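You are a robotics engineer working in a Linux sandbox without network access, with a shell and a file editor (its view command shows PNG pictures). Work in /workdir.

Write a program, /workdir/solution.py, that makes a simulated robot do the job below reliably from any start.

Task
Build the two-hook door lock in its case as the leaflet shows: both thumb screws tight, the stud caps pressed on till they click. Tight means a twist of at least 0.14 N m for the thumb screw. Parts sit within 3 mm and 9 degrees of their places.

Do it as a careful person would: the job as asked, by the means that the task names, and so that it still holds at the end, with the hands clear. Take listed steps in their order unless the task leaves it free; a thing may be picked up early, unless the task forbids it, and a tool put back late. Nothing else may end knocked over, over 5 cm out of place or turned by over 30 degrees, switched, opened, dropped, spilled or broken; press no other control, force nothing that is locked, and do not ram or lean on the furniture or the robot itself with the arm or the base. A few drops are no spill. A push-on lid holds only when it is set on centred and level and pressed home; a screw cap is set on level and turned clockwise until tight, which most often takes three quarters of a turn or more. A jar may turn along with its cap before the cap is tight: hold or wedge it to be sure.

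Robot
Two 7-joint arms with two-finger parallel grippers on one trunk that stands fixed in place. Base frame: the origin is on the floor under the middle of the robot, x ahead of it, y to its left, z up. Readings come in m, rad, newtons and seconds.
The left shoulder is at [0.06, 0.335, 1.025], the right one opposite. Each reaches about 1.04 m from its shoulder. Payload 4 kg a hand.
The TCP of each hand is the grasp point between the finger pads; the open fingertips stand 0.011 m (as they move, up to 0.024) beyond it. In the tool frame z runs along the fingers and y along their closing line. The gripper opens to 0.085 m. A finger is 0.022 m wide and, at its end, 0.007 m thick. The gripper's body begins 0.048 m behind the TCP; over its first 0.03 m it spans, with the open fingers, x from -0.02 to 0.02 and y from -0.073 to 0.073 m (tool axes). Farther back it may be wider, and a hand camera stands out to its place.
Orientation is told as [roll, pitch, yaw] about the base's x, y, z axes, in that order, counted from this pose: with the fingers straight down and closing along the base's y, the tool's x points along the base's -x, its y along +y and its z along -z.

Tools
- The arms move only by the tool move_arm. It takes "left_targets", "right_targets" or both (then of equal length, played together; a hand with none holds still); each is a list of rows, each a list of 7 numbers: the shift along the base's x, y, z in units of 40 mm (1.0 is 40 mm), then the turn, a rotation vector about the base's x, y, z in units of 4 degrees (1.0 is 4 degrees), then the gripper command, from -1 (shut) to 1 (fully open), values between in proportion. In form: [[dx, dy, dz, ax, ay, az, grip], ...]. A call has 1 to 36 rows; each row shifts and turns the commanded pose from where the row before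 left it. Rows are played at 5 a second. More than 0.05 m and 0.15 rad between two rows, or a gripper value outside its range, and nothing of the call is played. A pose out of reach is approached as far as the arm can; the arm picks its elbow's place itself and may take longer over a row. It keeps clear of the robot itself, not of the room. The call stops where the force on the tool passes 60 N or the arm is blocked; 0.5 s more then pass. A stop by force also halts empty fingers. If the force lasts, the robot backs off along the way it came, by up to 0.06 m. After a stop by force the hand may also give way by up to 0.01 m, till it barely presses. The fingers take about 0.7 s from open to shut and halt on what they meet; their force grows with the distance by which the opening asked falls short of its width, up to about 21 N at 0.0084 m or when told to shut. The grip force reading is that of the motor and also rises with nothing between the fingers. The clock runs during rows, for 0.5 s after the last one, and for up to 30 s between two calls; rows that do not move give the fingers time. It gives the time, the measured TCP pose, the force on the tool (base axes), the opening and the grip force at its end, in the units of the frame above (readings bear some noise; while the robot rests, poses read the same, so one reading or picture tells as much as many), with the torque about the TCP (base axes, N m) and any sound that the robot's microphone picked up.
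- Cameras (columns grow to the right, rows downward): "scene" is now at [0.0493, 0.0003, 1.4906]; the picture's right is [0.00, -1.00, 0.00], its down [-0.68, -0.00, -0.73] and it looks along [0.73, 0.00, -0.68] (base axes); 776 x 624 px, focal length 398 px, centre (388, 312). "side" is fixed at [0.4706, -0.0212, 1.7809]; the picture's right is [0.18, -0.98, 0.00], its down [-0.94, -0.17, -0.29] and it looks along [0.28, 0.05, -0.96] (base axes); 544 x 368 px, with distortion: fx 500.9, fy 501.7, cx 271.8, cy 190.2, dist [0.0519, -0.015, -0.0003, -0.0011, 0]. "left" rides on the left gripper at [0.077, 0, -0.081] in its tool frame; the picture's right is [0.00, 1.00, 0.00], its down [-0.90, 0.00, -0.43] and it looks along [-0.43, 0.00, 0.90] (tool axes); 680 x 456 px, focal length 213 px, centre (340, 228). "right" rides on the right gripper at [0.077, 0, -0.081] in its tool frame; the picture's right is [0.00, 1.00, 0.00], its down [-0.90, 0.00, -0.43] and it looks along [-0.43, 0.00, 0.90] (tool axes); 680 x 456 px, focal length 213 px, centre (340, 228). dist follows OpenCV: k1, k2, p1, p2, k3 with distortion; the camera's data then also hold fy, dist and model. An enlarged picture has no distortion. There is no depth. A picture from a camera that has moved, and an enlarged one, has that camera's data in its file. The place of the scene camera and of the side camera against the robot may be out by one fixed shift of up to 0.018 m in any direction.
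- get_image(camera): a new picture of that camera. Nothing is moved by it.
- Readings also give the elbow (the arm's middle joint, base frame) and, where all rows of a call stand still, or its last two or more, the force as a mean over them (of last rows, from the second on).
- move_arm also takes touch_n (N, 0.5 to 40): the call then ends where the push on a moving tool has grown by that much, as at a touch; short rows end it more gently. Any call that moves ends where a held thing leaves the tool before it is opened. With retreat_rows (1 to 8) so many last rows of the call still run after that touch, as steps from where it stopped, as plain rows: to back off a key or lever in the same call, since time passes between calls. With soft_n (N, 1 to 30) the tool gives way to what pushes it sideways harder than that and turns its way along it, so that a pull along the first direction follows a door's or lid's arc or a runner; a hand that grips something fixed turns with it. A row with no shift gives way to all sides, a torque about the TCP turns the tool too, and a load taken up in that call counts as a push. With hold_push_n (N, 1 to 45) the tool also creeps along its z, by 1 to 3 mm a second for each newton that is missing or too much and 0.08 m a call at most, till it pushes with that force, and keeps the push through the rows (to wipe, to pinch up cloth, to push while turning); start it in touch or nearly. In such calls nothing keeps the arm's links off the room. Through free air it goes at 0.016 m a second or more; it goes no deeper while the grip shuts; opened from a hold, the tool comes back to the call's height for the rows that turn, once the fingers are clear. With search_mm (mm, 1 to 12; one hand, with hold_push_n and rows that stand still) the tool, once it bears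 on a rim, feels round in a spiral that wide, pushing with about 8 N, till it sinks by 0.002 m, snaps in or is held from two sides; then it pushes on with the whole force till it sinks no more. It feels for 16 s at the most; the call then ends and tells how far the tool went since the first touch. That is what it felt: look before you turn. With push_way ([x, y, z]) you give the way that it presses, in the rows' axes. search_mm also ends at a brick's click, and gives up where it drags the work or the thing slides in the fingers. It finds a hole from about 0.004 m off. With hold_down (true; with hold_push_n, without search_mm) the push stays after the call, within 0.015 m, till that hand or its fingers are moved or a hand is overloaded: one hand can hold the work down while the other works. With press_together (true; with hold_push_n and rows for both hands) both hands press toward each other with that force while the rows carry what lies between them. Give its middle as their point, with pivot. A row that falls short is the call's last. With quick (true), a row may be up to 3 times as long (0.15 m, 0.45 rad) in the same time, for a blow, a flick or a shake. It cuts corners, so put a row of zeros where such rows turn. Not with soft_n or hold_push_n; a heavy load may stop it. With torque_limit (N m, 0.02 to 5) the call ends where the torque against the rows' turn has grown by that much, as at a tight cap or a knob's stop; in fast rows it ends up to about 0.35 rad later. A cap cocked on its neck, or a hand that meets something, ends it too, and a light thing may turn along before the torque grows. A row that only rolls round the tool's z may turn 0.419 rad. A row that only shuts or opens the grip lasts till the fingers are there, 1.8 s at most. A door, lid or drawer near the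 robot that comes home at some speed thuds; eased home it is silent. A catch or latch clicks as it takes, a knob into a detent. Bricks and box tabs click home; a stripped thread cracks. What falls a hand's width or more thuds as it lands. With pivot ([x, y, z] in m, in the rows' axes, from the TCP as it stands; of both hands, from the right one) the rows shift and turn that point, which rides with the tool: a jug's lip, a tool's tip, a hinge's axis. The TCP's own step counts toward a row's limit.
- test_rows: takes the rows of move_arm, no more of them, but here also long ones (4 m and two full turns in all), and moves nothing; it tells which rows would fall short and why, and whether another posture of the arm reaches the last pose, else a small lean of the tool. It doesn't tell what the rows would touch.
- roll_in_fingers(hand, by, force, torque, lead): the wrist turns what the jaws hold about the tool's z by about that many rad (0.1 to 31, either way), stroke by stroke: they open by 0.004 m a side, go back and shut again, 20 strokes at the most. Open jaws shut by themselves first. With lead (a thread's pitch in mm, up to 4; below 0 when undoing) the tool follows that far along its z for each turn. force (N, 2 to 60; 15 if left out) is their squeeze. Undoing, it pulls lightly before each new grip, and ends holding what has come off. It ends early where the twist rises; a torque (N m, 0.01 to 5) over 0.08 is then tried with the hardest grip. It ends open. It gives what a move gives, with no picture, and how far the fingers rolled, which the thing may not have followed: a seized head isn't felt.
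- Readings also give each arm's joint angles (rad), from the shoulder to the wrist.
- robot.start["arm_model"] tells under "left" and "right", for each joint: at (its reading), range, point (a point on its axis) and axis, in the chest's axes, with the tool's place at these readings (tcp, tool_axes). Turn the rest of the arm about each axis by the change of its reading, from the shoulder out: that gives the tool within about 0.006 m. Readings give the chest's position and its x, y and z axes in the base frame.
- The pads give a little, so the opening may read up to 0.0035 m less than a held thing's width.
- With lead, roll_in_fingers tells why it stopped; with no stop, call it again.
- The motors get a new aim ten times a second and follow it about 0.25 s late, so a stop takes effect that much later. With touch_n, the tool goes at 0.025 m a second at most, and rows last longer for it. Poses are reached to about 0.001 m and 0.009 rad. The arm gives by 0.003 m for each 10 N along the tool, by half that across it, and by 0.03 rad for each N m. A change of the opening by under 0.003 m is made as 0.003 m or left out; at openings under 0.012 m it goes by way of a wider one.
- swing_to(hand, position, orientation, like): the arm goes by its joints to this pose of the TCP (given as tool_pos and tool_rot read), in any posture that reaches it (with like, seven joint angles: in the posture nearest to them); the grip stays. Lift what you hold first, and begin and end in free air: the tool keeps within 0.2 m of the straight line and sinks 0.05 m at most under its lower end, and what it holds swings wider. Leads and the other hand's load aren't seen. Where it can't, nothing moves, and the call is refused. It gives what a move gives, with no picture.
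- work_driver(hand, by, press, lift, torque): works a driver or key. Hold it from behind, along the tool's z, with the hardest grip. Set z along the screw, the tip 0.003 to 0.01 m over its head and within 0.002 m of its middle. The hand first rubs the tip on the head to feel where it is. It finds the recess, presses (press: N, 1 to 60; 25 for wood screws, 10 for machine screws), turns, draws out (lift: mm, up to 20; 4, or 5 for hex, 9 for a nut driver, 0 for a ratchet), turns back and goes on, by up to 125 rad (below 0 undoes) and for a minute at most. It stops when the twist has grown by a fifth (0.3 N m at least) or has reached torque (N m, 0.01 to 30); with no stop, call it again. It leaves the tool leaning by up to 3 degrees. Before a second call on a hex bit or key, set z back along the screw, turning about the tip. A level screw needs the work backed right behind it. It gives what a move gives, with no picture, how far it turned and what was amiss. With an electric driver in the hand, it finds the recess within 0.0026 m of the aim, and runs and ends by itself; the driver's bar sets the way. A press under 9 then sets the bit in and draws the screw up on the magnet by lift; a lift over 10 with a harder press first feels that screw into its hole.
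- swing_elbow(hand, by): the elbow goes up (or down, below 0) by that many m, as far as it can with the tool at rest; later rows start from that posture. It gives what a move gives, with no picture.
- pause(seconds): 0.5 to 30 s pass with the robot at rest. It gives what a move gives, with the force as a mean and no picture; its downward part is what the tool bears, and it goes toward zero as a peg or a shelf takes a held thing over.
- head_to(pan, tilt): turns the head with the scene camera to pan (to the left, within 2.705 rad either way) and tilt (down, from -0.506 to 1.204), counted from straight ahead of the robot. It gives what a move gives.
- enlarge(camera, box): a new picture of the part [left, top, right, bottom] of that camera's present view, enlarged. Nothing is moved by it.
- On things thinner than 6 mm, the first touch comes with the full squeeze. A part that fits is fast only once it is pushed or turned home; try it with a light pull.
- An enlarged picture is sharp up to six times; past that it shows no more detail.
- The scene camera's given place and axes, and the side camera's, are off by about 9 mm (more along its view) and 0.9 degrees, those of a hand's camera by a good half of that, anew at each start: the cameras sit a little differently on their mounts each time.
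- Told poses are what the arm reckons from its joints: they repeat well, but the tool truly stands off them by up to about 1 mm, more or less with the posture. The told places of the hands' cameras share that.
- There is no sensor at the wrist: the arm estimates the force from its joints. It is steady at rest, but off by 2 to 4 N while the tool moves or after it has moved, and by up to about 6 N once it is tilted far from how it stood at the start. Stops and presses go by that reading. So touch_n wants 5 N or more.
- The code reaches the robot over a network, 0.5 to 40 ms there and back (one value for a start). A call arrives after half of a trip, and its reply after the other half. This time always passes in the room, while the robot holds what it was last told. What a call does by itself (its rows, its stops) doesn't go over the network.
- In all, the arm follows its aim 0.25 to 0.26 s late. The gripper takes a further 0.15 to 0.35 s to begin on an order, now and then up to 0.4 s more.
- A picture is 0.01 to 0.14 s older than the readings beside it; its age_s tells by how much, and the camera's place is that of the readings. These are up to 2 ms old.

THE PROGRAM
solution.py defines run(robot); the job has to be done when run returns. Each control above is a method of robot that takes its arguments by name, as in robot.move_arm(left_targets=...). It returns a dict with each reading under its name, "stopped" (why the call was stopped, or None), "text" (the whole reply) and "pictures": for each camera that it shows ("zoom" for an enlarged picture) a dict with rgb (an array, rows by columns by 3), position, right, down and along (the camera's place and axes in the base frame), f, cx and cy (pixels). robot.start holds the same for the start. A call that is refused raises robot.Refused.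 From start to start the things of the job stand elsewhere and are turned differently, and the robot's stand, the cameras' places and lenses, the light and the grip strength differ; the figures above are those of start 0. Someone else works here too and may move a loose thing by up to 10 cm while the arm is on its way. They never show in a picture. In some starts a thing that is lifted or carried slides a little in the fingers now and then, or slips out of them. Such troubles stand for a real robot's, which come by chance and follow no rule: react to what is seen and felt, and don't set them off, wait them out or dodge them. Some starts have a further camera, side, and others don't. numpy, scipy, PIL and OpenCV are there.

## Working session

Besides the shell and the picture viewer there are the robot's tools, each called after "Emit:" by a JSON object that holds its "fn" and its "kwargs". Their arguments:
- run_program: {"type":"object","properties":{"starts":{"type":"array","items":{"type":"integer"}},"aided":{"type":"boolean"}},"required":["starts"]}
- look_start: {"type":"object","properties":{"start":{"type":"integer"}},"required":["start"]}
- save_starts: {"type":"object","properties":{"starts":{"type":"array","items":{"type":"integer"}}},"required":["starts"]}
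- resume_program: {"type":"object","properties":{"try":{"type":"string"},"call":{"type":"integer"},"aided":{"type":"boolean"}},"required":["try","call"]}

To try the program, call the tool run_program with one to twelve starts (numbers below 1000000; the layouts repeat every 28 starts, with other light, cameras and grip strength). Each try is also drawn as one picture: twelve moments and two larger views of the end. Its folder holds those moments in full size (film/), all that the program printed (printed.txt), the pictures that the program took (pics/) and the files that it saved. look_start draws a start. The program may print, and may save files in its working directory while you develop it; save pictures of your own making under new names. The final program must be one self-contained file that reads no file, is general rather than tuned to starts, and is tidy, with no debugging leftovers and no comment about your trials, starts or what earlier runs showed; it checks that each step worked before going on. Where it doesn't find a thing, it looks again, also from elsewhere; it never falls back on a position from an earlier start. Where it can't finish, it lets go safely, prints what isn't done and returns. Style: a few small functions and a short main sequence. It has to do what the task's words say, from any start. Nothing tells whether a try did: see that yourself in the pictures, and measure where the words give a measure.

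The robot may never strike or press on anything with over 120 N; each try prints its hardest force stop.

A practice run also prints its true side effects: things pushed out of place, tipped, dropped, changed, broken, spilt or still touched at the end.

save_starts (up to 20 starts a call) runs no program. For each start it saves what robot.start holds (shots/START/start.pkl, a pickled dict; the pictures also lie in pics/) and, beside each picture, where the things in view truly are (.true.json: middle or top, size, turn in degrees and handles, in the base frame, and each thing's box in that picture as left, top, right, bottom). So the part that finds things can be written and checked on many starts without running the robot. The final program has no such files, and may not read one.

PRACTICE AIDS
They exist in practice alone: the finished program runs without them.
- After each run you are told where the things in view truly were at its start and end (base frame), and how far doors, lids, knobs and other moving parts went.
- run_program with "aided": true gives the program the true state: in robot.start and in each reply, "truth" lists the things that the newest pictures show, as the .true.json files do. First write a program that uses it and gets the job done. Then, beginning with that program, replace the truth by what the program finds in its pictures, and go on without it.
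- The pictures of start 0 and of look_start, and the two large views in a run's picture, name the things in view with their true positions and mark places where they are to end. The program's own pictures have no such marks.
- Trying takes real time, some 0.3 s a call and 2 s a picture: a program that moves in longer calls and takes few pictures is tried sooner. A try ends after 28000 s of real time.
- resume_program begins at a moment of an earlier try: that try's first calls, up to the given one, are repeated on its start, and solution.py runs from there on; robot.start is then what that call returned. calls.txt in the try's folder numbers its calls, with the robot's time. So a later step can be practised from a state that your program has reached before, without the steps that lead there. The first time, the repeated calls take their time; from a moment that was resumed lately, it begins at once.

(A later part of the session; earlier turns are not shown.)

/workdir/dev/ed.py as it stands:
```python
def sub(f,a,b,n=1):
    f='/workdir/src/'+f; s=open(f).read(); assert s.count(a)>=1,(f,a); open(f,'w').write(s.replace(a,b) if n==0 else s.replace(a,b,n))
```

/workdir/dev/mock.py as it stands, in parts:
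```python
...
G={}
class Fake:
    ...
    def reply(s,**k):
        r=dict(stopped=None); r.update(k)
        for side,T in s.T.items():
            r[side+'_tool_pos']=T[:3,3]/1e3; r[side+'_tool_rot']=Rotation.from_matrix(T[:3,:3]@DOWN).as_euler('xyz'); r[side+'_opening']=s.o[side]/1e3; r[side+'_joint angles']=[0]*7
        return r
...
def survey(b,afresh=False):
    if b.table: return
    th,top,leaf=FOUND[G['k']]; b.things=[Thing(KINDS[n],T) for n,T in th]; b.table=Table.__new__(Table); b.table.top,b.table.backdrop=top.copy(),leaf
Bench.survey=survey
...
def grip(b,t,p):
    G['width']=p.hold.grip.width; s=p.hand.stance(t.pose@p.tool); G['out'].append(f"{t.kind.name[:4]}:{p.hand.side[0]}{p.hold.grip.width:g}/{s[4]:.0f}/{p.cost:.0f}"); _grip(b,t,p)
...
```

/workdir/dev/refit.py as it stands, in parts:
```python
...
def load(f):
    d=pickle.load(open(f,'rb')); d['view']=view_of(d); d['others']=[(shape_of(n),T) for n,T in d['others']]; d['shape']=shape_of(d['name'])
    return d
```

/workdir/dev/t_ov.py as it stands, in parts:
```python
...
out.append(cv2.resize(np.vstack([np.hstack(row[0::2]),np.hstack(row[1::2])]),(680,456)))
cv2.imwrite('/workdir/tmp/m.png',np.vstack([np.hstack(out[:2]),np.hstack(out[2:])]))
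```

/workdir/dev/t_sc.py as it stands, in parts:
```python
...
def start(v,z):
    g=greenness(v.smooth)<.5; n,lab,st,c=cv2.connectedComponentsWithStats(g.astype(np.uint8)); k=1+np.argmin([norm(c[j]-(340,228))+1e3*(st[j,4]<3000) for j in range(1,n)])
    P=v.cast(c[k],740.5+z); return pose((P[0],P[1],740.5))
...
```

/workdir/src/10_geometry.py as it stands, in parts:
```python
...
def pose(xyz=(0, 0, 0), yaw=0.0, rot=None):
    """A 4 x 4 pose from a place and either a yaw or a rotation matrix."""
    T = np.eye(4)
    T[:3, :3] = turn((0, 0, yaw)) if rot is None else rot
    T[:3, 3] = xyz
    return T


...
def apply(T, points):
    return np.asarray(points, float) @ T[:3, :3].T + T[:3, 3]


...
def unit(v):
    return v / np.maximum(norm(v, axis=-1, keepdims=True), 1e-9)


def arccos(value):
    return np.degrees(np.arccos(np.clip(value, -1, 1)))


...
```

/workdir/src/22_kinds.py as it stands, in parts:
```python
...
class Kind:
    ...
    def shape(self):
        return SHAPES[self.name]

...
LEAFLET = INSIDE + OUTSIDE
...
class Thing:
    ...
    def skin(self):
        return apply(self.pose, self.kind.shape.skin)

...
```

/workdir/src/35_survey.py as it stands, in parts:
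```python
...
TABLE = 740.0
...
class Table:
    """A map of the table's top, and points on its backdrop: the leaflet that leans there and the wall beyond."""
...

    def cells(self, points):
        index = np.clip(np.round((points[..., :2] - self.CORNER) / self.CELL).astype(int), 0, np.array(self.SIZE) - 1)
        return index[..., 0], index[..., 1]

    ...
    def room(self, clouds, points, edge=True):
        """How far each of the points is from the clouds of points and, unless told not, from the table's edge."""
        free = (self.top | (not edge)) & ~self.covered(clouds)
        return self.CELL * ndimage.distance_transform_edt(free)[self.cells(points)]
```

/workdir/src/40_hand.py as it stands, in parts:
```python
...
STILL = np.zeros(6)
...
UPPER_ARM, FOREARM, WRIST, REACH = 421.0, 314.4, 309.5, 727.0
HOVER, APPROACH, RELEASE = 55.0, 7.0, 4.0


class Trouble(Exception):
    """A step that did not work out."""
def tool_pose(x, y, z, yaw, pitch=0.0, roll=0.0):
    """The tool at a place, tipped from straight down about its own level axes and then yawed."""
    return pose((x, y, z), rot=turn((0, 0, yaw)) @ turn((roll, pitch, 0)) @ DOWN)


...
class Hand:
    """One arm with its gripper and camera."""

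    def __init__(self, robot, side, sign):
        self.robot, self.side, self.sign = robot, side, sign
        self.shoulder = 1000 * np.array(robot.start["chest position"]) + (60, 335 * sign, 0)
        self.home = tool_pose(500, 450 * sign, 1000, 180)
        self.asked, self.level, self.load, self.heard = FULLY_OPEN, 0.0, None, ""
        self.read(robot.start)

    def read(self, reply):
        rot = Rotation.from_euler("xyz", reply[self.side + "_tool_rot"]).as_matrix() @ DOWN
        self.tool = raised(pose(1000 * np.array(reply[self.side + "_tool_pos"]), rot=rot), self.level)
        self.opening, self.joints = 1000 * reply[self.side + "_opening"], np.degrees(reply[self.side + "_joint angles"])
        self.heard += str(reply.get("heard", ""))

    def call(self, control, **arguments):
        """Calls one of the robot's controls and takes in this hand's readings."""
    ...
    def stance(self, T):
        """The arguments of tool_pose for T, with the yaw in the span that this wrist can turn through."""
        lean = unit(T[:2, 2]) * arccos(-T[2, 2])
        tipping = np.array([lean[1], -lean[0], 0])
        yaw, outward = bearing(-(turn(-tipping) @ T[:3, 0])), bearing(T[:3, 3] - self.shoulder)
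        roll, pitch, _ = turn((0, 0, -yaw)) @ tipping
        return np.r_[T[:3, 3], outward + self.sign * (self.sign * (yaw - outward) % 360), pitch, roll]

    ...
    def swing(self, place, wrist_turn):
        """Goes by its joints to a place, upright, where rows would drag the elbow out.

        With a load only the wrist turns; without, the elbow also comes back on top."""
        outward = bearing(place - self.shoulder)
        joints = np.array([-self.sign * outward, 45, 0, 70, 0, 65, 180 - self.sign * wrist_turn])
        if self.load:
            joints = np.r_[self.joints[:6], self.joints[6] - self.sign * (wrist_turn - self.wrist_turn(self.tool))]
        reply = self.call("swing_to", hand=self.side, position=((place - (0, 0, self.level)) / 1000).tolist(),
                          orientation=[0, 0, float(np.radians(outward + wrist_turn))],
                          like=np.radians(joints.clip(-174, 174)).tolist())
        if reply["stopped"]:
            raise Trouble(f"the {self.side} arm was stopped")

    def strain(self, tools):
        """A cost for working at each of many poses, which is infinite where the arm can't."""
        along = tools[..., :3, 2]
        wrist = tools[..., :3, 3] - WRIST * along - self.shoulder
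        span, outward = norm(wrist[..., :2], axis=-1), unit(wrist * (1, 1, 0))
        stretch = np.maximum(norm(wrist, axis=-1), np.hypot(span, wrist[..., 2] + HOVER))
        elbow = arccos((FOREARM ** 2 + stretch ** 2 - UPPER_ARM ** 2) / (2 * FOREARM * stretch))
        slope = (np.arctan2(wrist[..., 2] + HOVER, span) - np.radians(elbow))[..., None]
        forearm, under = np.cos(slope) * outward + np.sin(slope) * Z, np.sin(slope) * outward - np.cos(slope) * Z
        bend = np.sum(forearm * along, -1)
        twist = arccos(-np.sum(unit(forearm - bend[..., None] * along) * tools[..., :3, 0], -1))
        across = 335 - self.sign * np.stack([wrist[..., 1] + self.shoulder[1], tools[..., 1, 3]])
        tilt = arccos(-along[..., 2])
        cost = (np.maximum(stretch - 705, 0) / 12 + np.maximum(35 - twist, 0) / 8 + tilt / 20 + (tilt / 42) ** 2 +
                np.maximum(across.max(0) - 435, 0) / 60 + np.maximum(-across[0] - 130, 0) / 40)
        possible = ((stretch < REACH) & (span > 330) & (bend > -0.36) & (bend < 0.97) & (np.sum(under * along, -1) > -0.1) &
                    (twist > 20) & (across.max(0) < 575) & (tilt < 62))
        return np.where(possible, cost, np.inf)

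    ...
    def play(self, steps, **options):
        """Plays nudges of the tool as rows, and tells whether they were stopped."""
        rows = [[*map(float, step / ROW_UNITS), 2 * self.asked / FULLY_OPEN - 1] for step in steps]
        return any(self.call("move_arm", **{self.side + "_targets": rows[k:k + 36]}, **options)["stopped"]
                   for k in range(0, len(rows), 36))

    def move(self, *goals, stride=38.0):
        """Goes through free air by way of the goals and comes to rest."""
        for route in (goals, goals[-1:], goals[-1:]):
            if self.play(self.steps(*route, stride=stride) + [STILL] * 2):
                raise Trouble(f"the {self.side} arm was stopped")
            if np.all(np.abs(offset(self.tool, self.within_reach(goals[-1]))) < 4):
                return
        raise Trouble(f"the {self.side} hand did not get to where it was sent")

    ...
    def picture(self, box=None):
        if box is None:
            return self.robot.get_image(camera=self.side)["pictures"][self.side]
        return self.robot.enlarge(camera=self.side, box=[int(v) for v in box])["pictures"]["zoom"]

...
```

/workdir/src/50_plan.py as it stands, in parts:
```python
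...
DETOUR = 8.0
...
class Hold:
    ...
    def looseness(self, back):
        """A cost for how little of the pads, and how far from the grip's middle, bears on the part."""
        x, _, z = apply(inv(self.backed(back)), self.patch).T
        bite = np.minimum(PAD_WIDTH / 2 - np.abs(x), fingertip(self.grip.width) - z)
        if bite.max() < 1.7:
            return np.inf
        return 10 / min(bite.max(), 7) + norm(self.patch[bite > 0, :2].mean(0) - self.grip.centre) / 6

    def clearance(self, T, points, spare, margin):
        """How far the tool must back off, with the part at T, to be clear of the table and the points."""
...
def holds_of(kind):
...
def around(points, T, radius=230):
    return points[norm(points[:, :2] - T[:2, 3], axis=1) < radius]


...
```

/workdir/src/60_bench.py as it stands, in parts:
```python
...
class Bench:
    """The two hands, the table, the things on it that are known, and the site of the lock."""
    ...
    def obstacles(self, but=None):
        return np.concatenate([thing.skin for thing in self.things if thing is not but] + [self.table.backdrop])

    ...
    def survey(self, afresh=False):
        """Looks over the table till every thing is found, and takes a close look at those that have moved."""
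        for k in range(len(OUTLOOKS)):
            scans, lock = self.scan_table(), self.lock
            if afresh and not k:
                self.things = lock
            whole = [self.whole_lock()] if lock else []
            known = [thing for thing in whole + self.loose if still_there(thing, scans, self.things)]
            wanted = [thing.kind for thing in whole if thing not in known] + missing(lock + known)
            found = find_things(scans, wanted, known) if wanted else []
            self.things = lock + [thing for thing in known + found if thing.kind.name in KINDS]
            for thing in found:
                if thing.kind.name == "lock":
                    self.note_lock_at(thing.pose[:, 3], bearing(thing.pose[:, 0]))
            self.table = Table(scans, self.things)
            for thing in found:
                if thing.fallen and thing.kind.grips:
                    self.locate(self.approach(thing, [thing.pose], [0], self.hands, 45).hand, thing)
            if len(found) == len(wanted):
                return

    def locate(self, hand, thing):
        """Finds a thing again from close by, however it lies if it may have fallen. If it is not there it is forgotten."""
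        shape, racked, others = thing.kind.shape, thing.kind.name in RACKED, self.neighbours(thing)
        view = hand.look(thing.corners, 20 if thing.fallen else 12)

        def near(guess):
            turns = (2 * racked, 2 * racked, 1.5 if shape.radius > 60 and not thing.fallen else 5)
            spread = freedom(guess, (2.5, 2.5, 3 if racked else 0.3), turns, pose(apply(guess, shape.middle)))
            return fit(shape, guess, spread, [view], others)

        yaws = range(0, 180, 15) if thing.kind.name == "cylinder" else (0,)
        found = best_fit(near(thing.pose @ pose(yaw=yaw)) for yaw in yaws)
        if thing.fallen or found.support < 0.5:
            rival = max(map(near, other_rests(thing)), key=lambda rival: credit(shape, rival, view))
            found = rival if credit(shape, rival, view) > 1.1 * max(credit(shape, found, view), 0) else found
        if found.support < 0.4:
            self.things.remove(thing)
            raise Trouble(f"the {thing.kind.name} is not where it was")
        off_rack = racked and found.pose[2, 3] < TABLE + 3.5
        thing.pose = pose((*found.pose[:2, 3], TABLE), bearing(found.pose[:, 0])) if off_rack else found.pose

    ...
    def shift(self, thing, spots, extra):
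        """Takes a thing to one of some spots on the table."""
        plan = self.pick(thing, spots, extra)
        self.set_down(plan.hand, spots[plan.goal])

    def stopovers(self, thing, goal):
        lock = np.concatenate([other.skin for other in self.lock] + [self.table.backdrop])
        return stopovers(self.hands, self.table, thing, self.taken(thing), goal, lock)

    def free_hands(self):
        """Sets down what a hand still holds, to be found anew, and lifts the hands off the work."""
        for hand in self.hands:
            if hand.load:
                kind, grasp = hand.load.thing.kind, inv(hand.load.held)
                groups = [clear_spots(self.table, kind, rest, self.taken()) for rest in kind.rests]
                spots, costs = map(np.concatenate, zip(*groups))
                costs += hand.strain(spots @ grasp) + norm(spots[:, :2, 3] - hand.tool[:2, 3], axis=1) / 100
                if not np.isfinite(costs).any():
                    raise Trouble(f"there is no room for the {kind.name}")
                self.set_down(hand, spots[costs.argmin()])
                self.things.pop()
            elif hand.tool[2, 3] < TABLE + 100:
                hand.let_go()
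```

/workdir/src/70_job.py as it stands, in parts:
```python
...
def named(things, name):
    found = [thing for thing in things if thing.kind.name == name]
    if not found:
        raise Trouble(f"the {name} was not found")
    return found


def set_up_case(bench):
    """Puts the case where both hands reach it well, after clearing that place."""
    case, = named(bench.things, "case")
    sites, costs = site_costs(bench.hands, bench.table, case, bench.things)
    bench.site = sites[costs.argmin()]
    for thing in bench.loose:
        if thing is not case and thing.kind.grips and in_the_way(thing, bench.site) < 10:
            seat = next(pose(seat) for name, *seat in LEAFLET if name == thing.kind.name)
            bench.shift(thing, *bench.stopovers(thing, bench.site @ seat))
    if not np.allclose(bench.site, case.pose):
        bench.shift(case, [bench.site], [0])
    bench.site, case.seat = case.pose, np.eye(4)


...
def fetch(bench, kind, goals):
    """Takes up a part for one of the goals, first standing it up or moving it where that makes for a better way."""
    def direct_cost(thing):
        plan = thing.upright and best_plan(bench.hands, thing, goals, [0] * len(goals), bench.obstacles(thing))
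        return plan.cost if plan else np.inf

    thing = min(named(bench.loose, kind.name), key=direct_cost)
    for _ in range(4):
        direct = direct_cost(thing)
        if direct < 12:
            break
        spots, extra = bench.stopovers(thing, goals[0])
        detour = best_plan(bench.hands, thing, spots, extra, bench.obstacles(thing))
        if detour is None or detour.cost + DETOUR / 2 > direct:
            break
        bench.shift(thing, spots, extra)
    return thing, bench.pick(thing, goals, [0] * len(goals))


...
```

```bash
cd /workdir; cp -r src tmp/src_v3a; cd dev; python - <<'E'
from ed import sub
sub('40_hand.py','''HOVER, APPROACH, RELEASE = 55.0, 7.0, 4.0
''','''HOVER, APPROACH, RELEASE = 55.0, 7.0, 4.0
OWN_HALF_WIDTH = 425.0
''')
sub('40_hand.py','''    """One arm with its gripper and camera."""''','''    """One arm with its gripper and camera. Its wrist and elbow keep within a bound on their side, clear of the room."""''')
sub('40_hand.py','''        self.home = tool_pose(500, 450 * sign, 1000, 180)
''','''        self.home, self.bound = tool_pose(500, OWN_HALF_WIDTH * sign, 1000, 180), OWN_HALF_WIDTH
''')
sub('40_hand.py','''        self.heard += str''','''        self.elbow = 1000 * np.array(reply[self.side + "_elbow"])
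        self.heard += str''')
sub('40_hand.py','''        if reply["stopped"]:
            raise Trouble(f"the {self.side} arm was stopped")

    def strain''','''        self.tuck_elbow()
        if reply["stopped"]:
            raise Trouble(f"the {self.side} arm was stopped")

    def tuck_elbow(self):
        """Brings an elbow that sticks out to the side back on top."""
        aside = np.cross(unit((apply(self.tool, (0, 0, -WRIST)) - self.shoulder) * (1, 1, 0)), self.elbow - self.shoulder)[2]
        if self.sign * aside > 25 and self.sign * self.elbow[1] > self.bound - 50:
            self.call("swing_elbow", hand=self.side, by=0.3)

    def strain''')
sub('40_hand.py','''        across = 335 - self.sign * np.stack([wrist[..., 1] + self.shoulder[1], tools[..., 1, 3]])
        tilt = arccos(-along[..., 2])
''','''        out = self.sign * (wrist[..., 1] + self.shoulder[1])
        across, tilt = -np.minimum(out, self.sign * tools[..., 1, 3]), arccos(-along[..., 2])
''')
sub('40_hand.py','''np.maximum(across.max(0) - 435, 0) / 60 + np.maximum(-across[0] - 130, 0) / 40)''','''np.maximum(across - 100, 0) / 60 + np.maximum(out + 60 - self.bound, 0) / 40)''')
sub('40_hand.py','''(across.max(0) < 575) & (tilt < 62))''','''(across < 240) & (out < self.bound) & (tilt < 62))''')
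sub('40_hand.py','''        """Goes through free air by way of the goals and comes to rest."""
        for route in (goals, goals[-1:], goals[-1:]):
            if self.play(self.steps(*route, stride=stride) + [STILL] * 2):
                raise Trouble(f"the {self.side} arm was stopped")
''','''        """Goes through free air by way of the goals and comes to rest. Turns drag the elbow out, so it is watched."""
        for route in (goals, goals[-1:], goals[-1:]):
            steps = np.array(self.steps(*route, stride=stride) + [STILL] * 2)
            turned = np.cumsum(norm(steps[:, 3:], axis=1))
            for stretch in np.split(steps, np.flatnonzero(np.diff(turned // 16)) + 1):
                stopped = self.play(stretch)
                if stopped or turned[-1] > 4:
                    self.tuck_elbow()
                if stopped:
                    raise Trouble(f"the {self.side} arm was stopped")
''')
sub('35_survey.py','''    def cells(self, points):''','''    def half_width(self, sign):
        """How far out the table reaches on one side of the robot."""
        return np.max(sign * (np.flatnonzero(self.top.any(0)) * self.CELL + self.CORNER[1]))

    def cells(self, points):''')
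sub('60_bench.py','''            self.table = Table(scans, self.things)
''','''            self.table = Table(scans, self.things)
            for hand in self.hands:
                hand.bound = max(OWN_HALF_WIDTH, self.table.half_width(hand.sign) - 60)
''')
sub('60_bench.py','''if thing.kind.name == "cylinder" else (0,)''','''if thing.kind.name == "cylinder" and thing.upright else (0,)''')
sub('60_bench.py','''    def free_hands(self):''','''    def put_aside(self, thing):
        """Takes a loose part to a free spot from which it can go to its seat later."""
        seat = next(pose(seat) for name, *seat in LEAFLET if name == thing.kind.name)
        self.shift(thing, *self.stopovers(thing, self.site @ seat))

    def make_room(self, thing):
        """Puts the nearest loose part aside, where one crowds a thing."""
        gaps = {other: cdist(other.skin[::5], thing.skin[::5]).min() for other in self.loose
                if other is not thing and other.kind.grips}
        if min(gaps.values(), default=np.inf) > 70:
            raise Trouble(f"no hand can take the {thing.kind.name}")
        self.put_aside(min(gaps, key=gaps.get))

    def free_hands(self):''')
sub('70_job.py','''            seat = next(pose(seat) for name, *seat in LEAFLET if name == thing.kind.name)
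            bench.shift(thing, *bench.stopovers(thing, bench.site @ seat))
''','''            bench.put_aside(thing)
''')
sub('70_job.py','''        if detour is None or detour.cost + DETOUR / 2 > direct:
            break
        bench.shift(thing, spots, extra)
''','''        if detour and detour.cost + DETOUR / 2 < direct:
            bench.shift(thing, spots, extra)
        elif direct == np.inf:
            bench.make_room(thing)
        else:
            break
''')
E
sed -i "s/r\[side+'_joint angles'\]=\[0\]\*7/r[side+'_joint angles']=[0]*7; r[side+'_elbow']=[.3,0,1.3]/" mock.py
sed -i "s/b.table.top,b.table.backdrop=top.copy(),leaf/b.table.top,b.table.backdrop=top.copy(),leaf\n    for h in b.hands: h.bound=max(OWN_HALF_WIDTH,b.table.half_width(h.sign)-60)/" mock.py
cd ..; (python dev/mock.py 0 1 2 3 4 5 > tmp/m1.txt 2>&1 &  python dev/mock.py 6 7 8 9 10 13 > tmp/m2.txt 2>&1; wait); cat tmp/m1.txt tmp/m2.txt
```

```text
The lock is built.
0 site [610.  40.] -90 guid:l8/0/4>TABLE face:r4/0/6>TABLE case:r62/-30/11>TABLE plun:l12/0/2 dete:l18/0/3 guid:l18/0/2 guid:l18/0/2 hub:l34.8/0/3 hook:l22/0/2 hook:l22/0/4 bar:l13/1/2 face:r4/0/1 cove:l6/-10/12 scre:l19.8/0/1 scre:r19.8/0/1 back:r48/10/3 spin:r8/20/4 leve:r19/0/1 cyli:r17/0/1 hand:r14/0/1 cap:l14/0/1 cap:r14/10/3 robot 824s cpu 29s {('case', 3), ('case', 'screw'), ('plunger', 1), ('detent', 4), ('stand', 'spindle')}
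The lock is built.
1 site [550.  50.] 90 guid:r18/0/4>TABLE face:r4/0/8>TABLE case:r62/0/4>TABLE plun:l12/0/2 dete:l16/0/1 guid:r18/0/2 guid:l18/-30/7 hub:l34.8/0/3 hook:l22/0/2 hook:l22/0/3 bar:l13/0/2 face:r4/0/1 cove:l58/-30/9 scre:r19.8/0/1 scre:l19.8/0/1 back:r48/0/2 spin:r8/10/3 leve:r19/0/1 cyli:r17/20/4 hand:r14/0/1 cap:r14/0/1 cap:r14/10/3 robot 770s cpu 25s {('case', 3), ('case', 'screw'), ('faceplate', 3), ('plunger', 4), ('detent', 1), ('stand', 'spindle')}
The lock is built.
2 site [ 700. -150.] 90 case:r62/0/4>TABLE plun:r12/0/2 dete:r16/0/1 guid:r18/0/2 guid:r18/0/2 hub:r34.8/0/3 hook:r22/0/2 hook:l22/20/6 bar:r13/-20/5 face:r4/0/1 cove:l58/-3/10>TABLE cove:r58/0/4 scre:r19.8/0/1 scre:r19.8/-10/4 back:r48/0/1 spin:r8/10/3 leve:r19/0/1 cyli:r17/20/4 hand:r14/0/1 cap:r14/0/1 cap:r14/-10/4 robot 746s cpu 26s {('case', 0), ('case', 'screw'), ('plunger', 4), ('detent', 1), ('stand', 'spindle')}
The lock is built.
3 site [600.   0.] 100 hook:l22/0/4>TABLE case:l62/0/4>TABLE plun:l12/0/2 dete:l16/0/1 guid:l18/0/2 guid:l18/0/3 hub:l34.8/-10/6 hook:l22/0/2 hook:l22/0/3 bar:l13/-0/2 face:l4/0/1 cove:l58/-17/7 scre:r19.8/0/1 scre:r19.8/0/2 back:r48/0/1 spin:r8/10/3 leve:r19/0/1 cyli:r17/0/1 hand:r14/0/2 cap:r14/0/1 cap:r14/-20/6 robot 740s cpu 22s {('case', 'screw'), ('faceplate', 3), ('plunger', 1), ('detent', 1), ('stand', 'spindle')}
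The lock is built.
4 site [640. -20.] 120 hook:l22/0/6>TABLE case:r62/0/4>TABLE plun:l12/0/3 dete:r16/10/3 guid:r18/0/2 guid:l18/0/2 hub:l34.8/0/3 hook:l22/-10/4 hook:l22/0/3 bar:l13/0/2 face:r4/0/1 cove:l6/20/12 scre:r19.8/0/1 scre:r19.8/0/1 back:r48/0/1 spin:r8/10/3 leve:r19/0/1 cyli:r17/20/4 hand:r14/0/1 cap:r14/0/1 cap:r14/-10/4 robot 816s cpu 23s {('stand', 'spindle'), ('plunger', 1), ('detent', 4), ('case', 3)}
The lock is built.
5 site [580.  60.] 110 face:l4/0/7>TABLE case:l62/0/7>TABLE plun:l12/0/3 dete:l16/0/1 guid:l18/0/2 guid:l18/-20/8 hub:l34.8/0/3 hook:l22/0/2 hook:l22/0/3 bar:l13/-0/2 face:l4/0/1 cove:l58/-3/3 scre:r19.8/0/1 scre:r19.8/0/2 back:r48/0/2 spin:r8/10/3 leve:r19/0/1 cyli:r17/0/2 hand:r14/0/1 cap:r14/0/1 cap:r14/0/2 robot 759s cpu 22s {('case', 3), ('case', 'screw'), ('faceplate', 3), ('plunger', 1), ('detent', 1), ('stand', 'spindle')}
The lock is built.
6 site [ 693.8 -199.9] -88 plun:r12/0/2 dete:l16/40/11 guid:r18/0/2 guid:r18/20/7 hub:r34.8/0/6 hook:r22/0/2 hook:r5/-20/12 bar:r13/-9/5 face:r4/0/1 cove:r58/40/10 scre:r19.8/0/1 scre:r19.8/0/2 back:r48/0/1 spin:r8/10/3 leve:r40.5/20/9>TABLE leve:r19/0/1 cyli:r17/0/1 hand:r14/0/1 cap:r14/0/1 cap:r14/10/3 robot 690s cpu 32s {('case', 'screw'), ('plunger', 1), ('faceplate', 3), ('stand', 'spindle'), ('case', 0)}
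The lock is built.
7 site [550. -70.] -80 face:l4/0/7>TABLE case:r62/0/4>TABLE plun:l12/0/2 dete:r16/0/1 guid:l18/0/2 guid:l18/0/2 hub:l34.8/0/3 hook:l22/0/2 hook:r22/10/6 bar:l13/0/2 face:l4/-0/1 cove:l58/20/13>TABLE cove:l58/0/4 scre:r19.8/0/1 scre:r19.8/0/1 back:r48/0/1 spin:r8/10/3 leve:r19/-30/7 cyli:r17/0/2 hand:r14/0/1 cap:r14/0/1 cap:r14/30/6 robot 801s cpu 22s {('stand', 'spindle'), ('detent', 4), ('plunger', 1), ('case', 0)}
Trouble: no hand can take the lever.
Trouble: no hand can take the lever.
Trouble: no hand can take the lever.
Trouble: no hand can take the lever.
Trouble: no hand can take the lever.
Trouble: no hand can take the lever.
Trouble: no hand can take the lever.
Trouble: no hand can take the lever.
Trouble: no hand can take the lever.
Trouble: no hand can take the lever.
Not done: fit the lever, fit the cylinder, fit the handle, fit the cap, fit the cap.
8 site [ 660. -130.] 70 case:r62/0/4>TABLE plun:r42/10/8 dete:r18/0/1 guid:r18/0/2 guid:l18/0/5>TABLE guid:r18/0/3 hub:r34.8/0/3 hook:r22/0/2 hook:l22/10/4 bar:r13/20/7 face:r4/0/1 cove:l6/4/17>TABLE cove:r58/0/4 scre:r19.8/0/1 scre:r19.8/-10/3 back:r48/0/1 spin:r8/10/3 cap:r14/20/6>TABLE robot 673s cpu 51s {('case', 'screw'), ('plunger', 4), ('stand', 'spindle'), ('detent', 1), ('case', 0)}
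The lock is built.
9 site [590. -20.] 90 face:r4/0/7>TABLE case:r62/0/4>TABLE plun:l12/0/2 dete:l18/30/6 guid:l18/0/2 guid:l18/0/3 hub:l34.8/0/3 hook:l22/0/2 hook:l22/0/3 bar:l13/0/2 face:r4/0/1 cove:l6/10/11 scre:r19.8/0/1 scre:r19.8/-20/4 back:r48/0/3 spin:r8/10/3 leve:r19/0/1 cyli:r17/0/1 hand:r14/0/1 cap:r14/10/3 cap:r14/20/4 robot 790s cpu 22s {('case', 3), ('detent', 1), ('plunger', 1), ('stand', 'spindle')}
The lock is built.
10 site [550. -70.] -90 face:r4/0/7>TABLE case:r62/0/4>TABLE plun:l12/-10/4 dete:l16/0/1 guid:l18/0/2 guid:l18/0/2 hub:l34.8/0/3 hook:l22/0/2 hook:l22/0/3 bar:l13/0/2 face:r4/0/1 cove:l58/20/7 scre:r19.8/0/1 scre:r19.8/-10/3 back:r48/0/1 spin:r8/10/3 leve:r19/0/1 cyli:r17/0/1 hand:r14/0/1 cap:r14/0/1 cap:r14/20/4 robot 802s cpu 21s {('case', 3), ('case', 'screw'), ('plunger', 1), ('stand', 'spindle'), ('faceplate', 0), ('detent', 1)}
The lock is built.
13 site [640. -10.] 90 case:r62/0/4>TABLE plun:l12/0/3 dete:l16/0/1 guid:l18/0/2 guid:l18/0/2 hub:l34.8/0/3 hook:l22/0/3 hook:l5/30/26>TABLE hook:l22/0/3 bar:l13/0/2 face:r4/0/1 cove:l6/20/12 scre:r19.8/0/1 scre:r19.8/10/3 back:r48/0/1 spin:r8/10/3 leve:r19/0/1 cyli:r17/0/1 hand:r14/0/2 cap:r14/0/1 cap:r14/-10/3 robot 777s cpu 23s {('plunger', 4), ('case', 3), ('detent', 1), ('stand', 'spindle')}
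```

```bash
cd /workdir; cat > tmp/t.py <<'E'
exec(open('/workdir/dev/mock.py').read().split("if __name__")[0])
G.update(k=8,out=[]); r=Fake(); b=Bench(r); survey(b)
print([h.bound for h in b.hands])
t,=named(b.things,'lever'); print(t.pose, t.middle)
bd=b.table.backdrop; print(bd[(bd[:,2]==TABLE)&(abs(bd[:,1]+430)<60)][:8])
for h in holds_of(t.kind):
    s=b.hands[1].strain((t.pose@h.tool)[None])[0]
    if s<np.inf: print(h.grip.width,b.hands[1].stance(t.pose@h.tool).round(),round(s,1),h.cost,round(h.clearance(t.pose,around(b.obstacles(t),t.pose),APPROACH,1.5),1), h.looseness(h.clearance(t.pose,around(b.obstacles(t),t.pose),APPROACH,1.5)))
E
python tmp/t.py | head -70; grep -n -A12 "PICK lever" runs/015_start8/log.txt | cut -c1-200 | head -30
```

```text
[425.0, np.float64(628.0)]
[[  -0.4    0.9    0.   910.4]
 [  -0.9   -0.4    0.  -418.2]
 [   0.     0.     1.   740. ]
 [   0.     0.     0.     1. ]] [ 906.4 -428.2  748. ]
[[ 970. -488.  740.]
 [ 974. -480.  740.]
 [ 974. -472.  740.]
 [ 974. -464.  740.]
 [ 974. -456.  740.]
 [ 974. -448.  740.]
 [ 970. -440.  740.]
 [ 970. -432.  740.]]
40.5 [ 900. -426.  760. -202.   30.   -0.] 2.0 2.0 99.0 inf
40.5 [ 898. -425.  758. -202.   40.   -0.] 2.9 2.0 81.6 inf
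40.5 [ 896. -424.  756. -202.   50.   -0.] 3.9 2.0 72.6 inf
40.5 [ 902. -426.  761. -202.   30.   -0.] 2.0 2.0833333333333335 99.0 inf
40.5 [ 900. -425.  760. -202.   40.   -0.] 2.9 2.0833333333333335 81.6 inf
40.5 [ 898. -425.  758. -202.   50.   -0.] 3.9 2.0833333333333335 72.6 inf
40.5 [ 904. -427.  762. -202.   30.   -0.] 2.0 2.1666666666666665 99.0 inf
40.5 [ 901. -426.  761. -202.   40.   -0.] 2.9 2.1666666666666665 82.7 inf
40.5 [ 899. -425.  760. -202.   50.   -0.] 3.9 2.1666666666666665 72.6 inf
40.5 [ 896. -424.  757. -202.   30.   -0.] 2.0 2.1666666666666665 94.7 inf
40.5 [ 894. -423.  755. -202.   40.   -0.] 2.9 2.1666666666666665 81.6 inf
40.5 [ 893. -423.  753. -202.   50.   -0.] 3.9 2.1666666666666665 72.6 inf
40.5 [ 898. -425.  758. -202.   30.   -0.] 2.0 2.0833333333333335 94.7 inf
40.5 [ 896. -424.  757. -202.   40.   -0.] 2.9 2.0833333333333335 81.6 inf
40.5 [ 895. -424.  754. -202.   50.   -0.] 3.9 2.0833333333333335 72.6 inf
40.5 [ 896. -424.  756.  -22.  -50.    0.] 3.9 2.0 72.6 inf
40.5 [ 898. -425.  758.  -22.  -40.    0.] 2.9 2.0 81.6 inf
40.5 [ 900. -426.  760.  -22.  -30.    0.] 3.2 2.0 99.0 inf
40.5 [ 895. -424.  754.  -22.  -50.    0.] 3.9 2.0833333333333335 72.6 inf
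40.5 [ 896. -424.  757.  -22.  -40.    0.] 2.9 2.0833333333333335 81.6 inf
40.5 [ 898. -425.  758.  -22.  -30.    0.] 3.2 2.0833333333333335 94.7 inf
40.5 [ 893. -423.  753.  -22.  -50.    0.] 3.9 2.1666666666666665 72.6 inf
40.5 [ 894. -423.  755.  -22.  -40.    0.] 2.9 2.1666666666666665 81.6 inf
40.5 [ 896. -424.  757.  -22.  -30.    0.] 3.1 2.1666666666666665 94.7 inf
40.5 [ 899. -425.  760.  -22.  -50.    0.] 3.9 2.1666666666666665 72.6 inf
40.5 [ 901. -426.  761.  -22.  -40.    0.] 2.9 2.1666666666666665 82.7 inf
40.5 [ 904. -427.  762.  -22.  -30.    0.] 3.3 2.1666666666666665 99.0 inf
40.5 [ 898. -425.  758.  -22.  -50.    0.] 3.9 2.0833333333333335 72.6 inf
40.5 [ 900. -425.  760.  -22.  -40.    0.] 2.9 2.0833333333333335 81.6 inf
40.5 [ 902. -426.  761.  -22.  -30.    0.] 3.2 2.0833333333333335 99.0 inf
39.74116167295331 [ 900. -428.  759. -187.   30.   -0.] 2.0 12.0 58.5 inf
39.74116167295331 [ 898. -428.  758. -187.   40.   -0.] 2.9 12.0 38.2 inf
39.74116167295331 [ 902. -428.  760. -187.   30.   -0.] 2.0 12.065300422137014 58.5 inf
39.74116167295331 [ 900. -428.  759. -187.   40.   -0.] 2.9 12.065300422137014 38.2 inf
39.74116167295331 [ 904. -428.  761. -187.   30.   -0.] 2.0 12.130600844274028 67.7 inf
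39.74116167295331 [ 901. -428.  760. -187.   40.   -0.] 2.9 12.130600844274028 38.2 inf
39.74116167295331 [ 897. -427.  757. -187.   30.   -0.] 2.0 12.130600844274028 58.5 inf
39.74116167295331 [ 895. -427.  755. -187.   40.   -0.] 2.9 12.130600844274028 30.5 inf
39.74116167295331 [ 899. -428.  758. -187.   30.   -0.] 2.0 12.065300422137014 58.5 inf
39.74116167295331 [ 897. -427.  757. -187.   40.   -0.] 2.9 12.065300422137014 38.2 inf
37.49819582835 [ 897. -430.  758. -172.   30.    0.] 2.0 12.02123983639058 16.8 inf
37.49819582835 [ 895. -430.  757. -172.   40.   -0.] 2.9 12.02123983639058 11.0 5.030656070006744
37.49819582835 [ 893. -430.  755. -172.   50.    0.] 3.9 12.02123983639058 28.3 inf
37.49819582835 [ 898. -429.  759. -172.   30.    0.] 2.0 12.0 16.8 inf
37.49819582835 [ 896. -430.  757. -172.   40.   -0.] 2.9 12.0 10.5 3.9610174976373878
37.49819582835 [ 894. -430.  755. -172.   50.    0.] 3.9 12.0 27.4 inf
37.49819582835 [ 898. -429.  759. -172.   30.    0.] 2.0 12.02123983639058 16.8 inf
37.49819582835 [ 896. -430.  758. -172.   40.   -0.] 2.9 12.02123983639058 10.0 3.279184641878904
37.49819582835 [ 894. -430.  756. -172.   50.    0.] 3.9 12.02123983639058 26.3 inf
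37.49819582835 [ 899. -429.  759. -172.   30.    0.] 2.0 12.042479672781159 16.8 inf
37.49819582835 [ 897. -430.  758. -172.   40.   -0.] 2.9 12.042479672781159 9.4 2.7870017352163807
37.49819582835 [ 895. -430.  756. -172.   50.    0.] 3.9 12.042479672781159 26.0 inf
37.49819582835 [ 897. -430.  758. -172.   30.    0.] 2.0 12.042479672781159 16.8 inf
37.49819582835 [ 895. -430.  756. -172.   40.   -0.] 2.9 12.042479672781159 11.6 inf
37.49819582835 [ 893. -430.  754. -172.   50.    0.] 3.9 12.042479672781159 28.7 inf
37.49819582835 [ 894. -430.  756. -352.  -50.    0.] 3.9 12.02123983639058 56.6 inf
37.49819582835 [ 896. -430.  758. -352.  -40.   -0.] 2.9 12.02123983639058 45.2 inf
349:1997s c914 o147 PICK lever [ 908.4 -417.7  756.1] [ 101.1 -148.9   -0. ]
350-1997s c914 o147 TROUBLE no hand can take the lever there
351:2020s c938 o147 PICK lever [ 908.4 -417.7  756.1] [ 101.1 -148.9   -0. ]
352-2020s c938 o147 TROUBLE no hand can take the lever there
353-2047s c964 o147 SURVEY wanted ['lever'] found [('lever', '[ 466.2 -221.9  749.4] [62.7 73.1 62.1]')]
354-2054s c966 o148    fit locate lever 0.28 [-0.2 -1.  -0.   0.  -0.   0.9] | 0.28 [  -0.2   22.    -0.  -161.6    1.3   -0. ]
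355-2054s c966 o148 TROUBLE the lever is not where it was
356-2072s c989 o148 SURVEY wanted 7 found 7
357-2089s c993 o149    fit locate cap 0.81 [-0.   0.8  0.1  0.   0.  -0.5] | 0.81 [-0.   0.8  0.1  0.   0.  -0.5]
358-2105s c997 o150    fit locate handle 0.80 [-0.6  0.5  0.1  0.   0.   0.3] | 0.80 [-0.6  0.5  0.1  0.   0.   0.3]
359-2109s c999 o151    fit locate lever 0.77 [-2.1  0.7  0.1  0.   0.  -0.1] | 0.83 [  -2.1    0.7   16.   -66.5 -167.3   -0. ]
360-2125s c1003 o152    fit locate cylinder 0.71 [-0.9  0.6  0.1  0.   0.   2.2] | 0.69 [  -1.     0.4  -22.1  -66.6 -167.2    0. ]
361-2136s c1007 o153    fit locate cap 0.71 [-1.7  1.1  0.1  0.   0.  -0.1] | 0.72 [-1.7  1.1  0.1  0.   0.   5.4]
362:2136s c1007 o153 PICK lever [ 908.9 -417.8  740.1] [  -0.    -0.  -111.7]
363-2148s c1011 o154    fit locate lever 0.76 [-0.2  0.1  0.2  0.   0.  -0.1]
364-2152s c1014 o154    reach True level 0.0->-2.2 gap 1.6 off [-0.3 -0.4 -0.8  0.1  0.2 -0.2]
365-2154s c1015 o154 TROUBLE the fingers did not close on the lever
366-2174s c1039 o154 SURVEY wanted ['lever'] found []
367-2199s c1065 o154 SURVEY wanted ['lever'] found []
368-2215s c1087 o154 SURVEY wanted ['lever'] found [('lever', '[ 935.6 -425.2  740. ] [  -0.    -0.  -174.6]')]
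369-2221s c1089 o155    fit locate lever 0.73 [-1.9 -0.3  0.1  0.   0.  -0.1] | 0.79 [  -1.9   -0.3   15.9 -179.2  -16.8   -0. ]
370:2221s c1089 o155 PICK lever [ 933.8 -425.5  740.1] [  -0.    -0.  -174.7]
371-2228s c1091 o156    fit locate lever 0.73 [-0.1 -0.4  0.1  0.   0.  -0.1]
372-2233s c1094 o156    reach True level 0.0->-2.1 gap 1.0 off [-0.1  0.4 -0.1 -0.1  0.  -0.1]
373-2236s c1096 o156   picked right 19 open 18.9 cost 9.4 stance [ 922. -426.  801. -175.   30.    0.] goal [ 700. -440.  740.] [  0.   0. 120.]
374-2236s c1096 o156   SETDOWN lever [ 700. -440.  740.] [  0.   0. 120.]
375-2246s c1100 o157    fit locate_in_hand lever 0.71 [ 0.1  0.   0.4  0.1  0.1 -0.1] | 0.79 [-0.4  0.   1.   0.1  0.3 -0.1] | 0.72 [-1.   0.   1.3  0.  -1.3 -0.1]
376:2254s c1104 o157 PICK lever [ 700.2 -439.6  740. ] [  0.   0. 120.]
377-2268s c1108 o158    fit locate lever 0.59 [-0.7  0.3 -0.3  0.   0.  -0. ]
378-2285s c1113 o158    reach True level -2.1->-0.3 gap 1.1 off [-0.5 -0.2 -0.1  0.1 -0.1 -0.4]Exception ignored on flushing sys.stdout:
BrokenPipeError: [Errno 32] Broken pipe
```

```bash
cd /workdir; python - <<'E'
import pickle,numpy as np,cv2,glob
ims=[]
for k in (8,3,0,13):
    p=pickle.load(open(f'shots/{k}/start.pkl','rb'))['pictures']['side']
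    ims.append(cv2.resize(np.ascontiguousarray(p['rgb'][:,:,::-1]),None,fx=1.5,fy=1.5))
    def pr(P):
        d=np.array(P)-np.array(p['position']); z=d@np.array(p['along'])
        return (int(1.5*(p['f']*(d@np.array(p['right']))/z+p['cx'])),int(1.5*(p['f']*(d@np.array(p['down']))/z+p['cy'])))
    for x in (.5,.9,.95,1.0,1.05,1.1):
        cv2.line(ims[-1],pr((x,-.7,.74)),pr((x,.5,.74)),(0,0,255),1); cv2.putText(ims[-1],str(x),pr((x,-.3,.74)),0,.4,(255,0,0),1)
h=max(i.shape[0] for i in ims); w=max(i.shape[1] for i in ims)
ims=[cv2.copyMakeBorder(i,0,h-i.shape[0],0,w-i.shape[1],0) for i in ims]
cv2.imwrite('tmp/m.png',np.vstack([np.hstack(ims[:2]),np.hstack(ims[2:])]))
E
```

```text
(no output)
```

View /workdir/tmp/m.png

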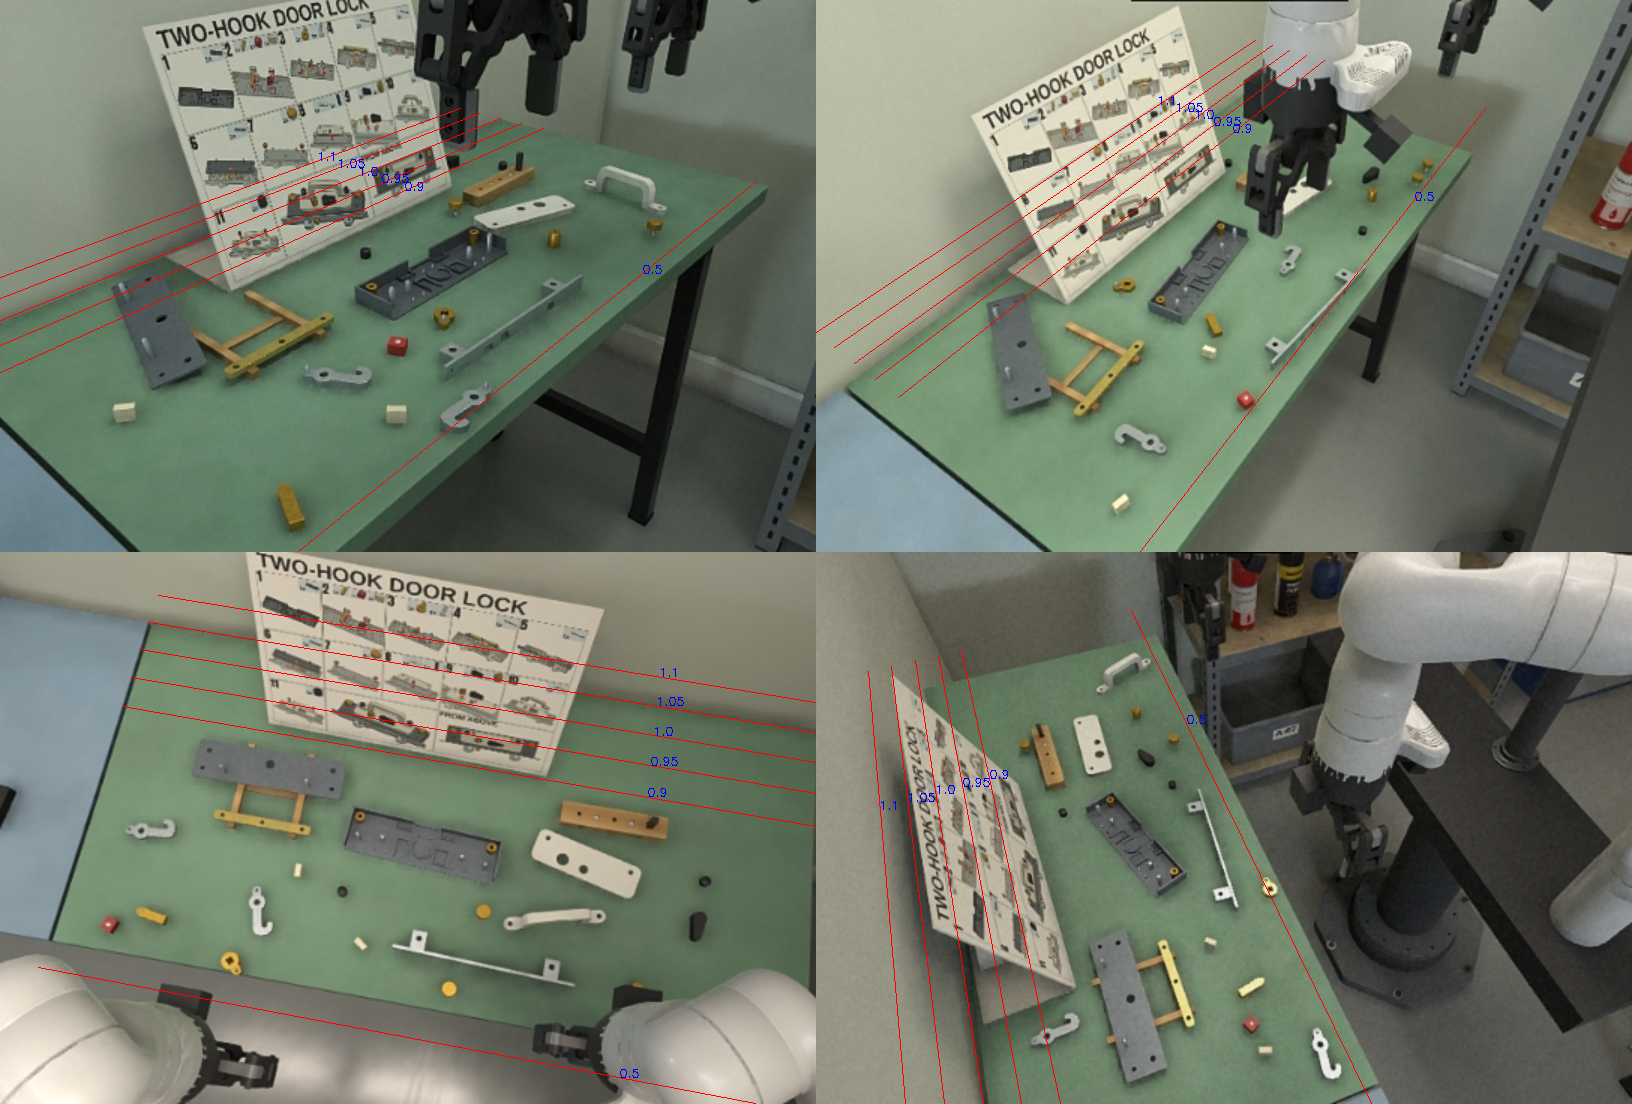

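```bash
cd /workdir; python - <<'E'
import pickle,numpy as np,cv2
P=pickle.load(open('shots/8/start.pkl','rb'))['pictures']
ims=[]
for name,sc in(('side',1.5),('scene',1.2)):
    p=P[name]; im=cv2.resize(np.ascontiguousarray(p['rgb'][:,:,::-1]),None,fx=sc,fy=sc)
    def pr(Q):
        d=np.array(Q)-np.array(p['position']); z=d@np.array(p['along'])
        return (int(sc*(p['f']*(d@np.array(p['right']))/z+p['cx'])),int(sc*(p['f']*(d@np.array(p['down']))/z+p['cy'])))
    im=cv2.convertScaleAbs(im,alpha=1.6)
    for x in (1.0,1.1):
        cv2.line(im,pr((x,-1.2,0)),pr((x,.5,0)),(0,0,255),1)
    ims.append(im); print(name,p['position'],p['along'],p['right'],p['down'],p['f'],p['cx'],p['cy'])
h=max(i.shape[0] for i in ims)
cv2.imwrite('tmp/m.png',np.hstack([cv2.copyMakeBorder(i,0,h-i.shape[0],0,0,0) for i in ims]))
E
```

```text
side [0.1791 0.5147 1.2025] [ 0.5699 -0.6498 -0.503 ] [-0.7518 -0.6594  0.    ] [-0.3317  0.3781 -0.8643] 500.2 271.8 190.2
scene [ 0.0402 -0.0248  1.4816] [ 0.647  -0.1666 -0.744 ] [-0.2493 -0.9684  0.    ] [-0.7205  0.1855 -0.6681] 310.3 388.0 312.0
```

View /workdir/tmp/m.png

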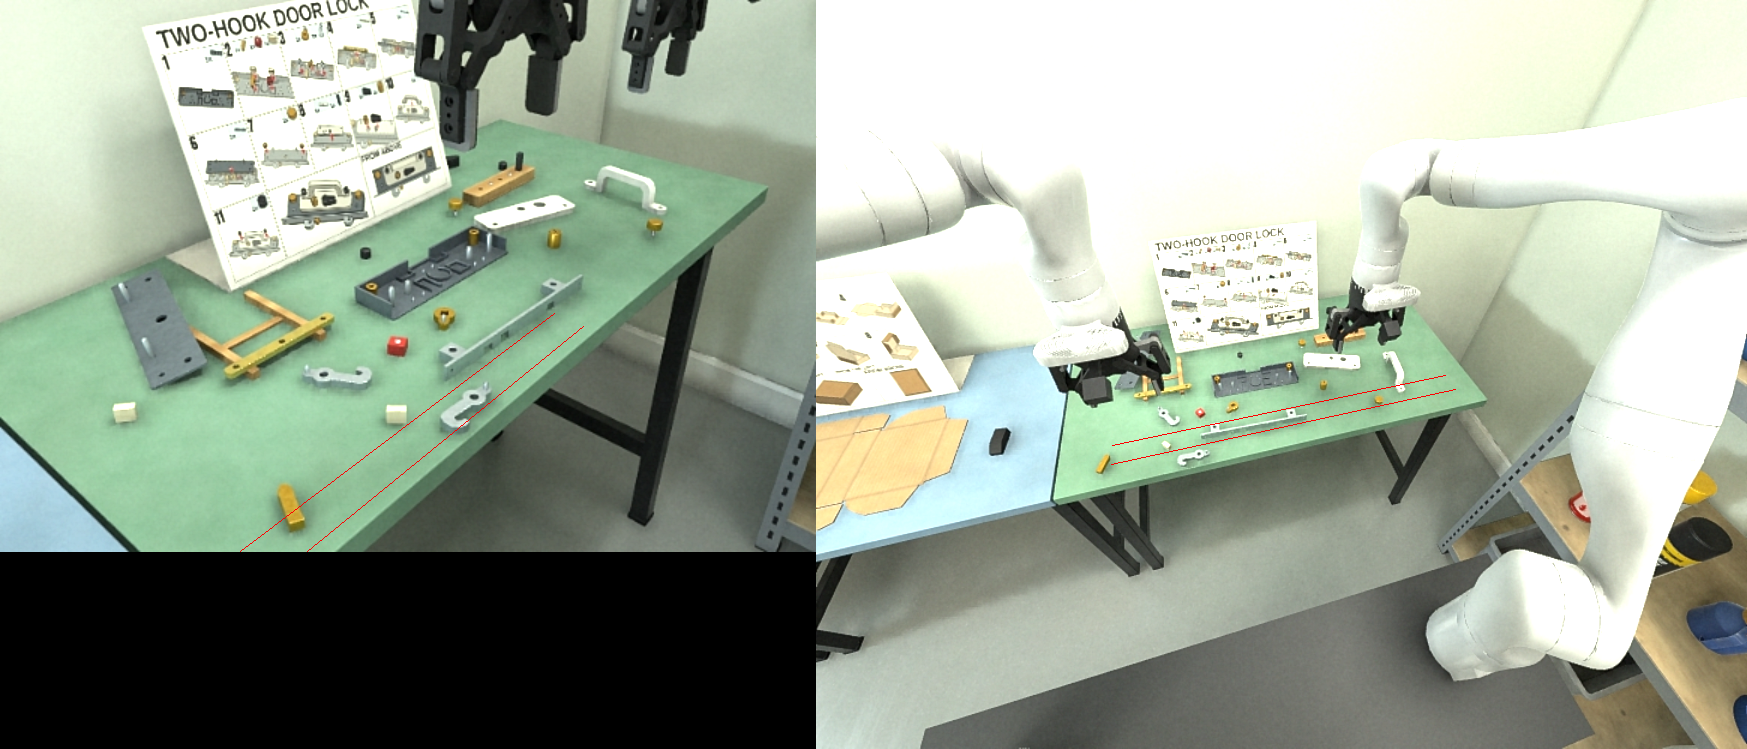

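```bash
cd /workdir; python - <<'E'
import pickle,numpy as np
P=pickle.load(open('shots/8/start.pkl','rb'))['pictures']
def ray(n,u,v):
    p=P[n]; return np.array(p['position']),np.array(p['along'])+np.array(p['right'])*(u-p['cx'])/p['f']+np.array(p['down'])*(v-p['cy'])/p['f']
for a in ((603,130),(609,60)):
  for b in ((1500,276),(1600,127)):
    o1,d1=ray('side',a[0]/1.5,a[1]/1.5); o2,d2=ray('scene',(b[0]-816)/1.2,b[1]/1.2)
    t=np.linalg.solve(np.c_[d1[:2],-d2[:2]],(o2-o1)[:2]); print((o1+t[0]*d1).round(3))
o,d=ray('scene',(1432-816)/1.2,322/1.2); 
o,d=ray('side',500/1.5,120/1.5); print('table back corner',o+d*(.74-o[2])/d[2])
o,d=ray('side',767/1.5,188/1.5); print('table front corner',o+d*(.74-o[2])/d[2])
E
```

```text
[ 0.955 -1.062  0.634]
[ 1.059 -1.273  0.559]
[ 0.975 -1.084  0.789]
[ 1.083 -1.303  0.732]
table back corner [ 0.99360942 -0.69001655  0.74      ]
table front corner [ 0.47830694 -0.68569452  0.74      ]
```

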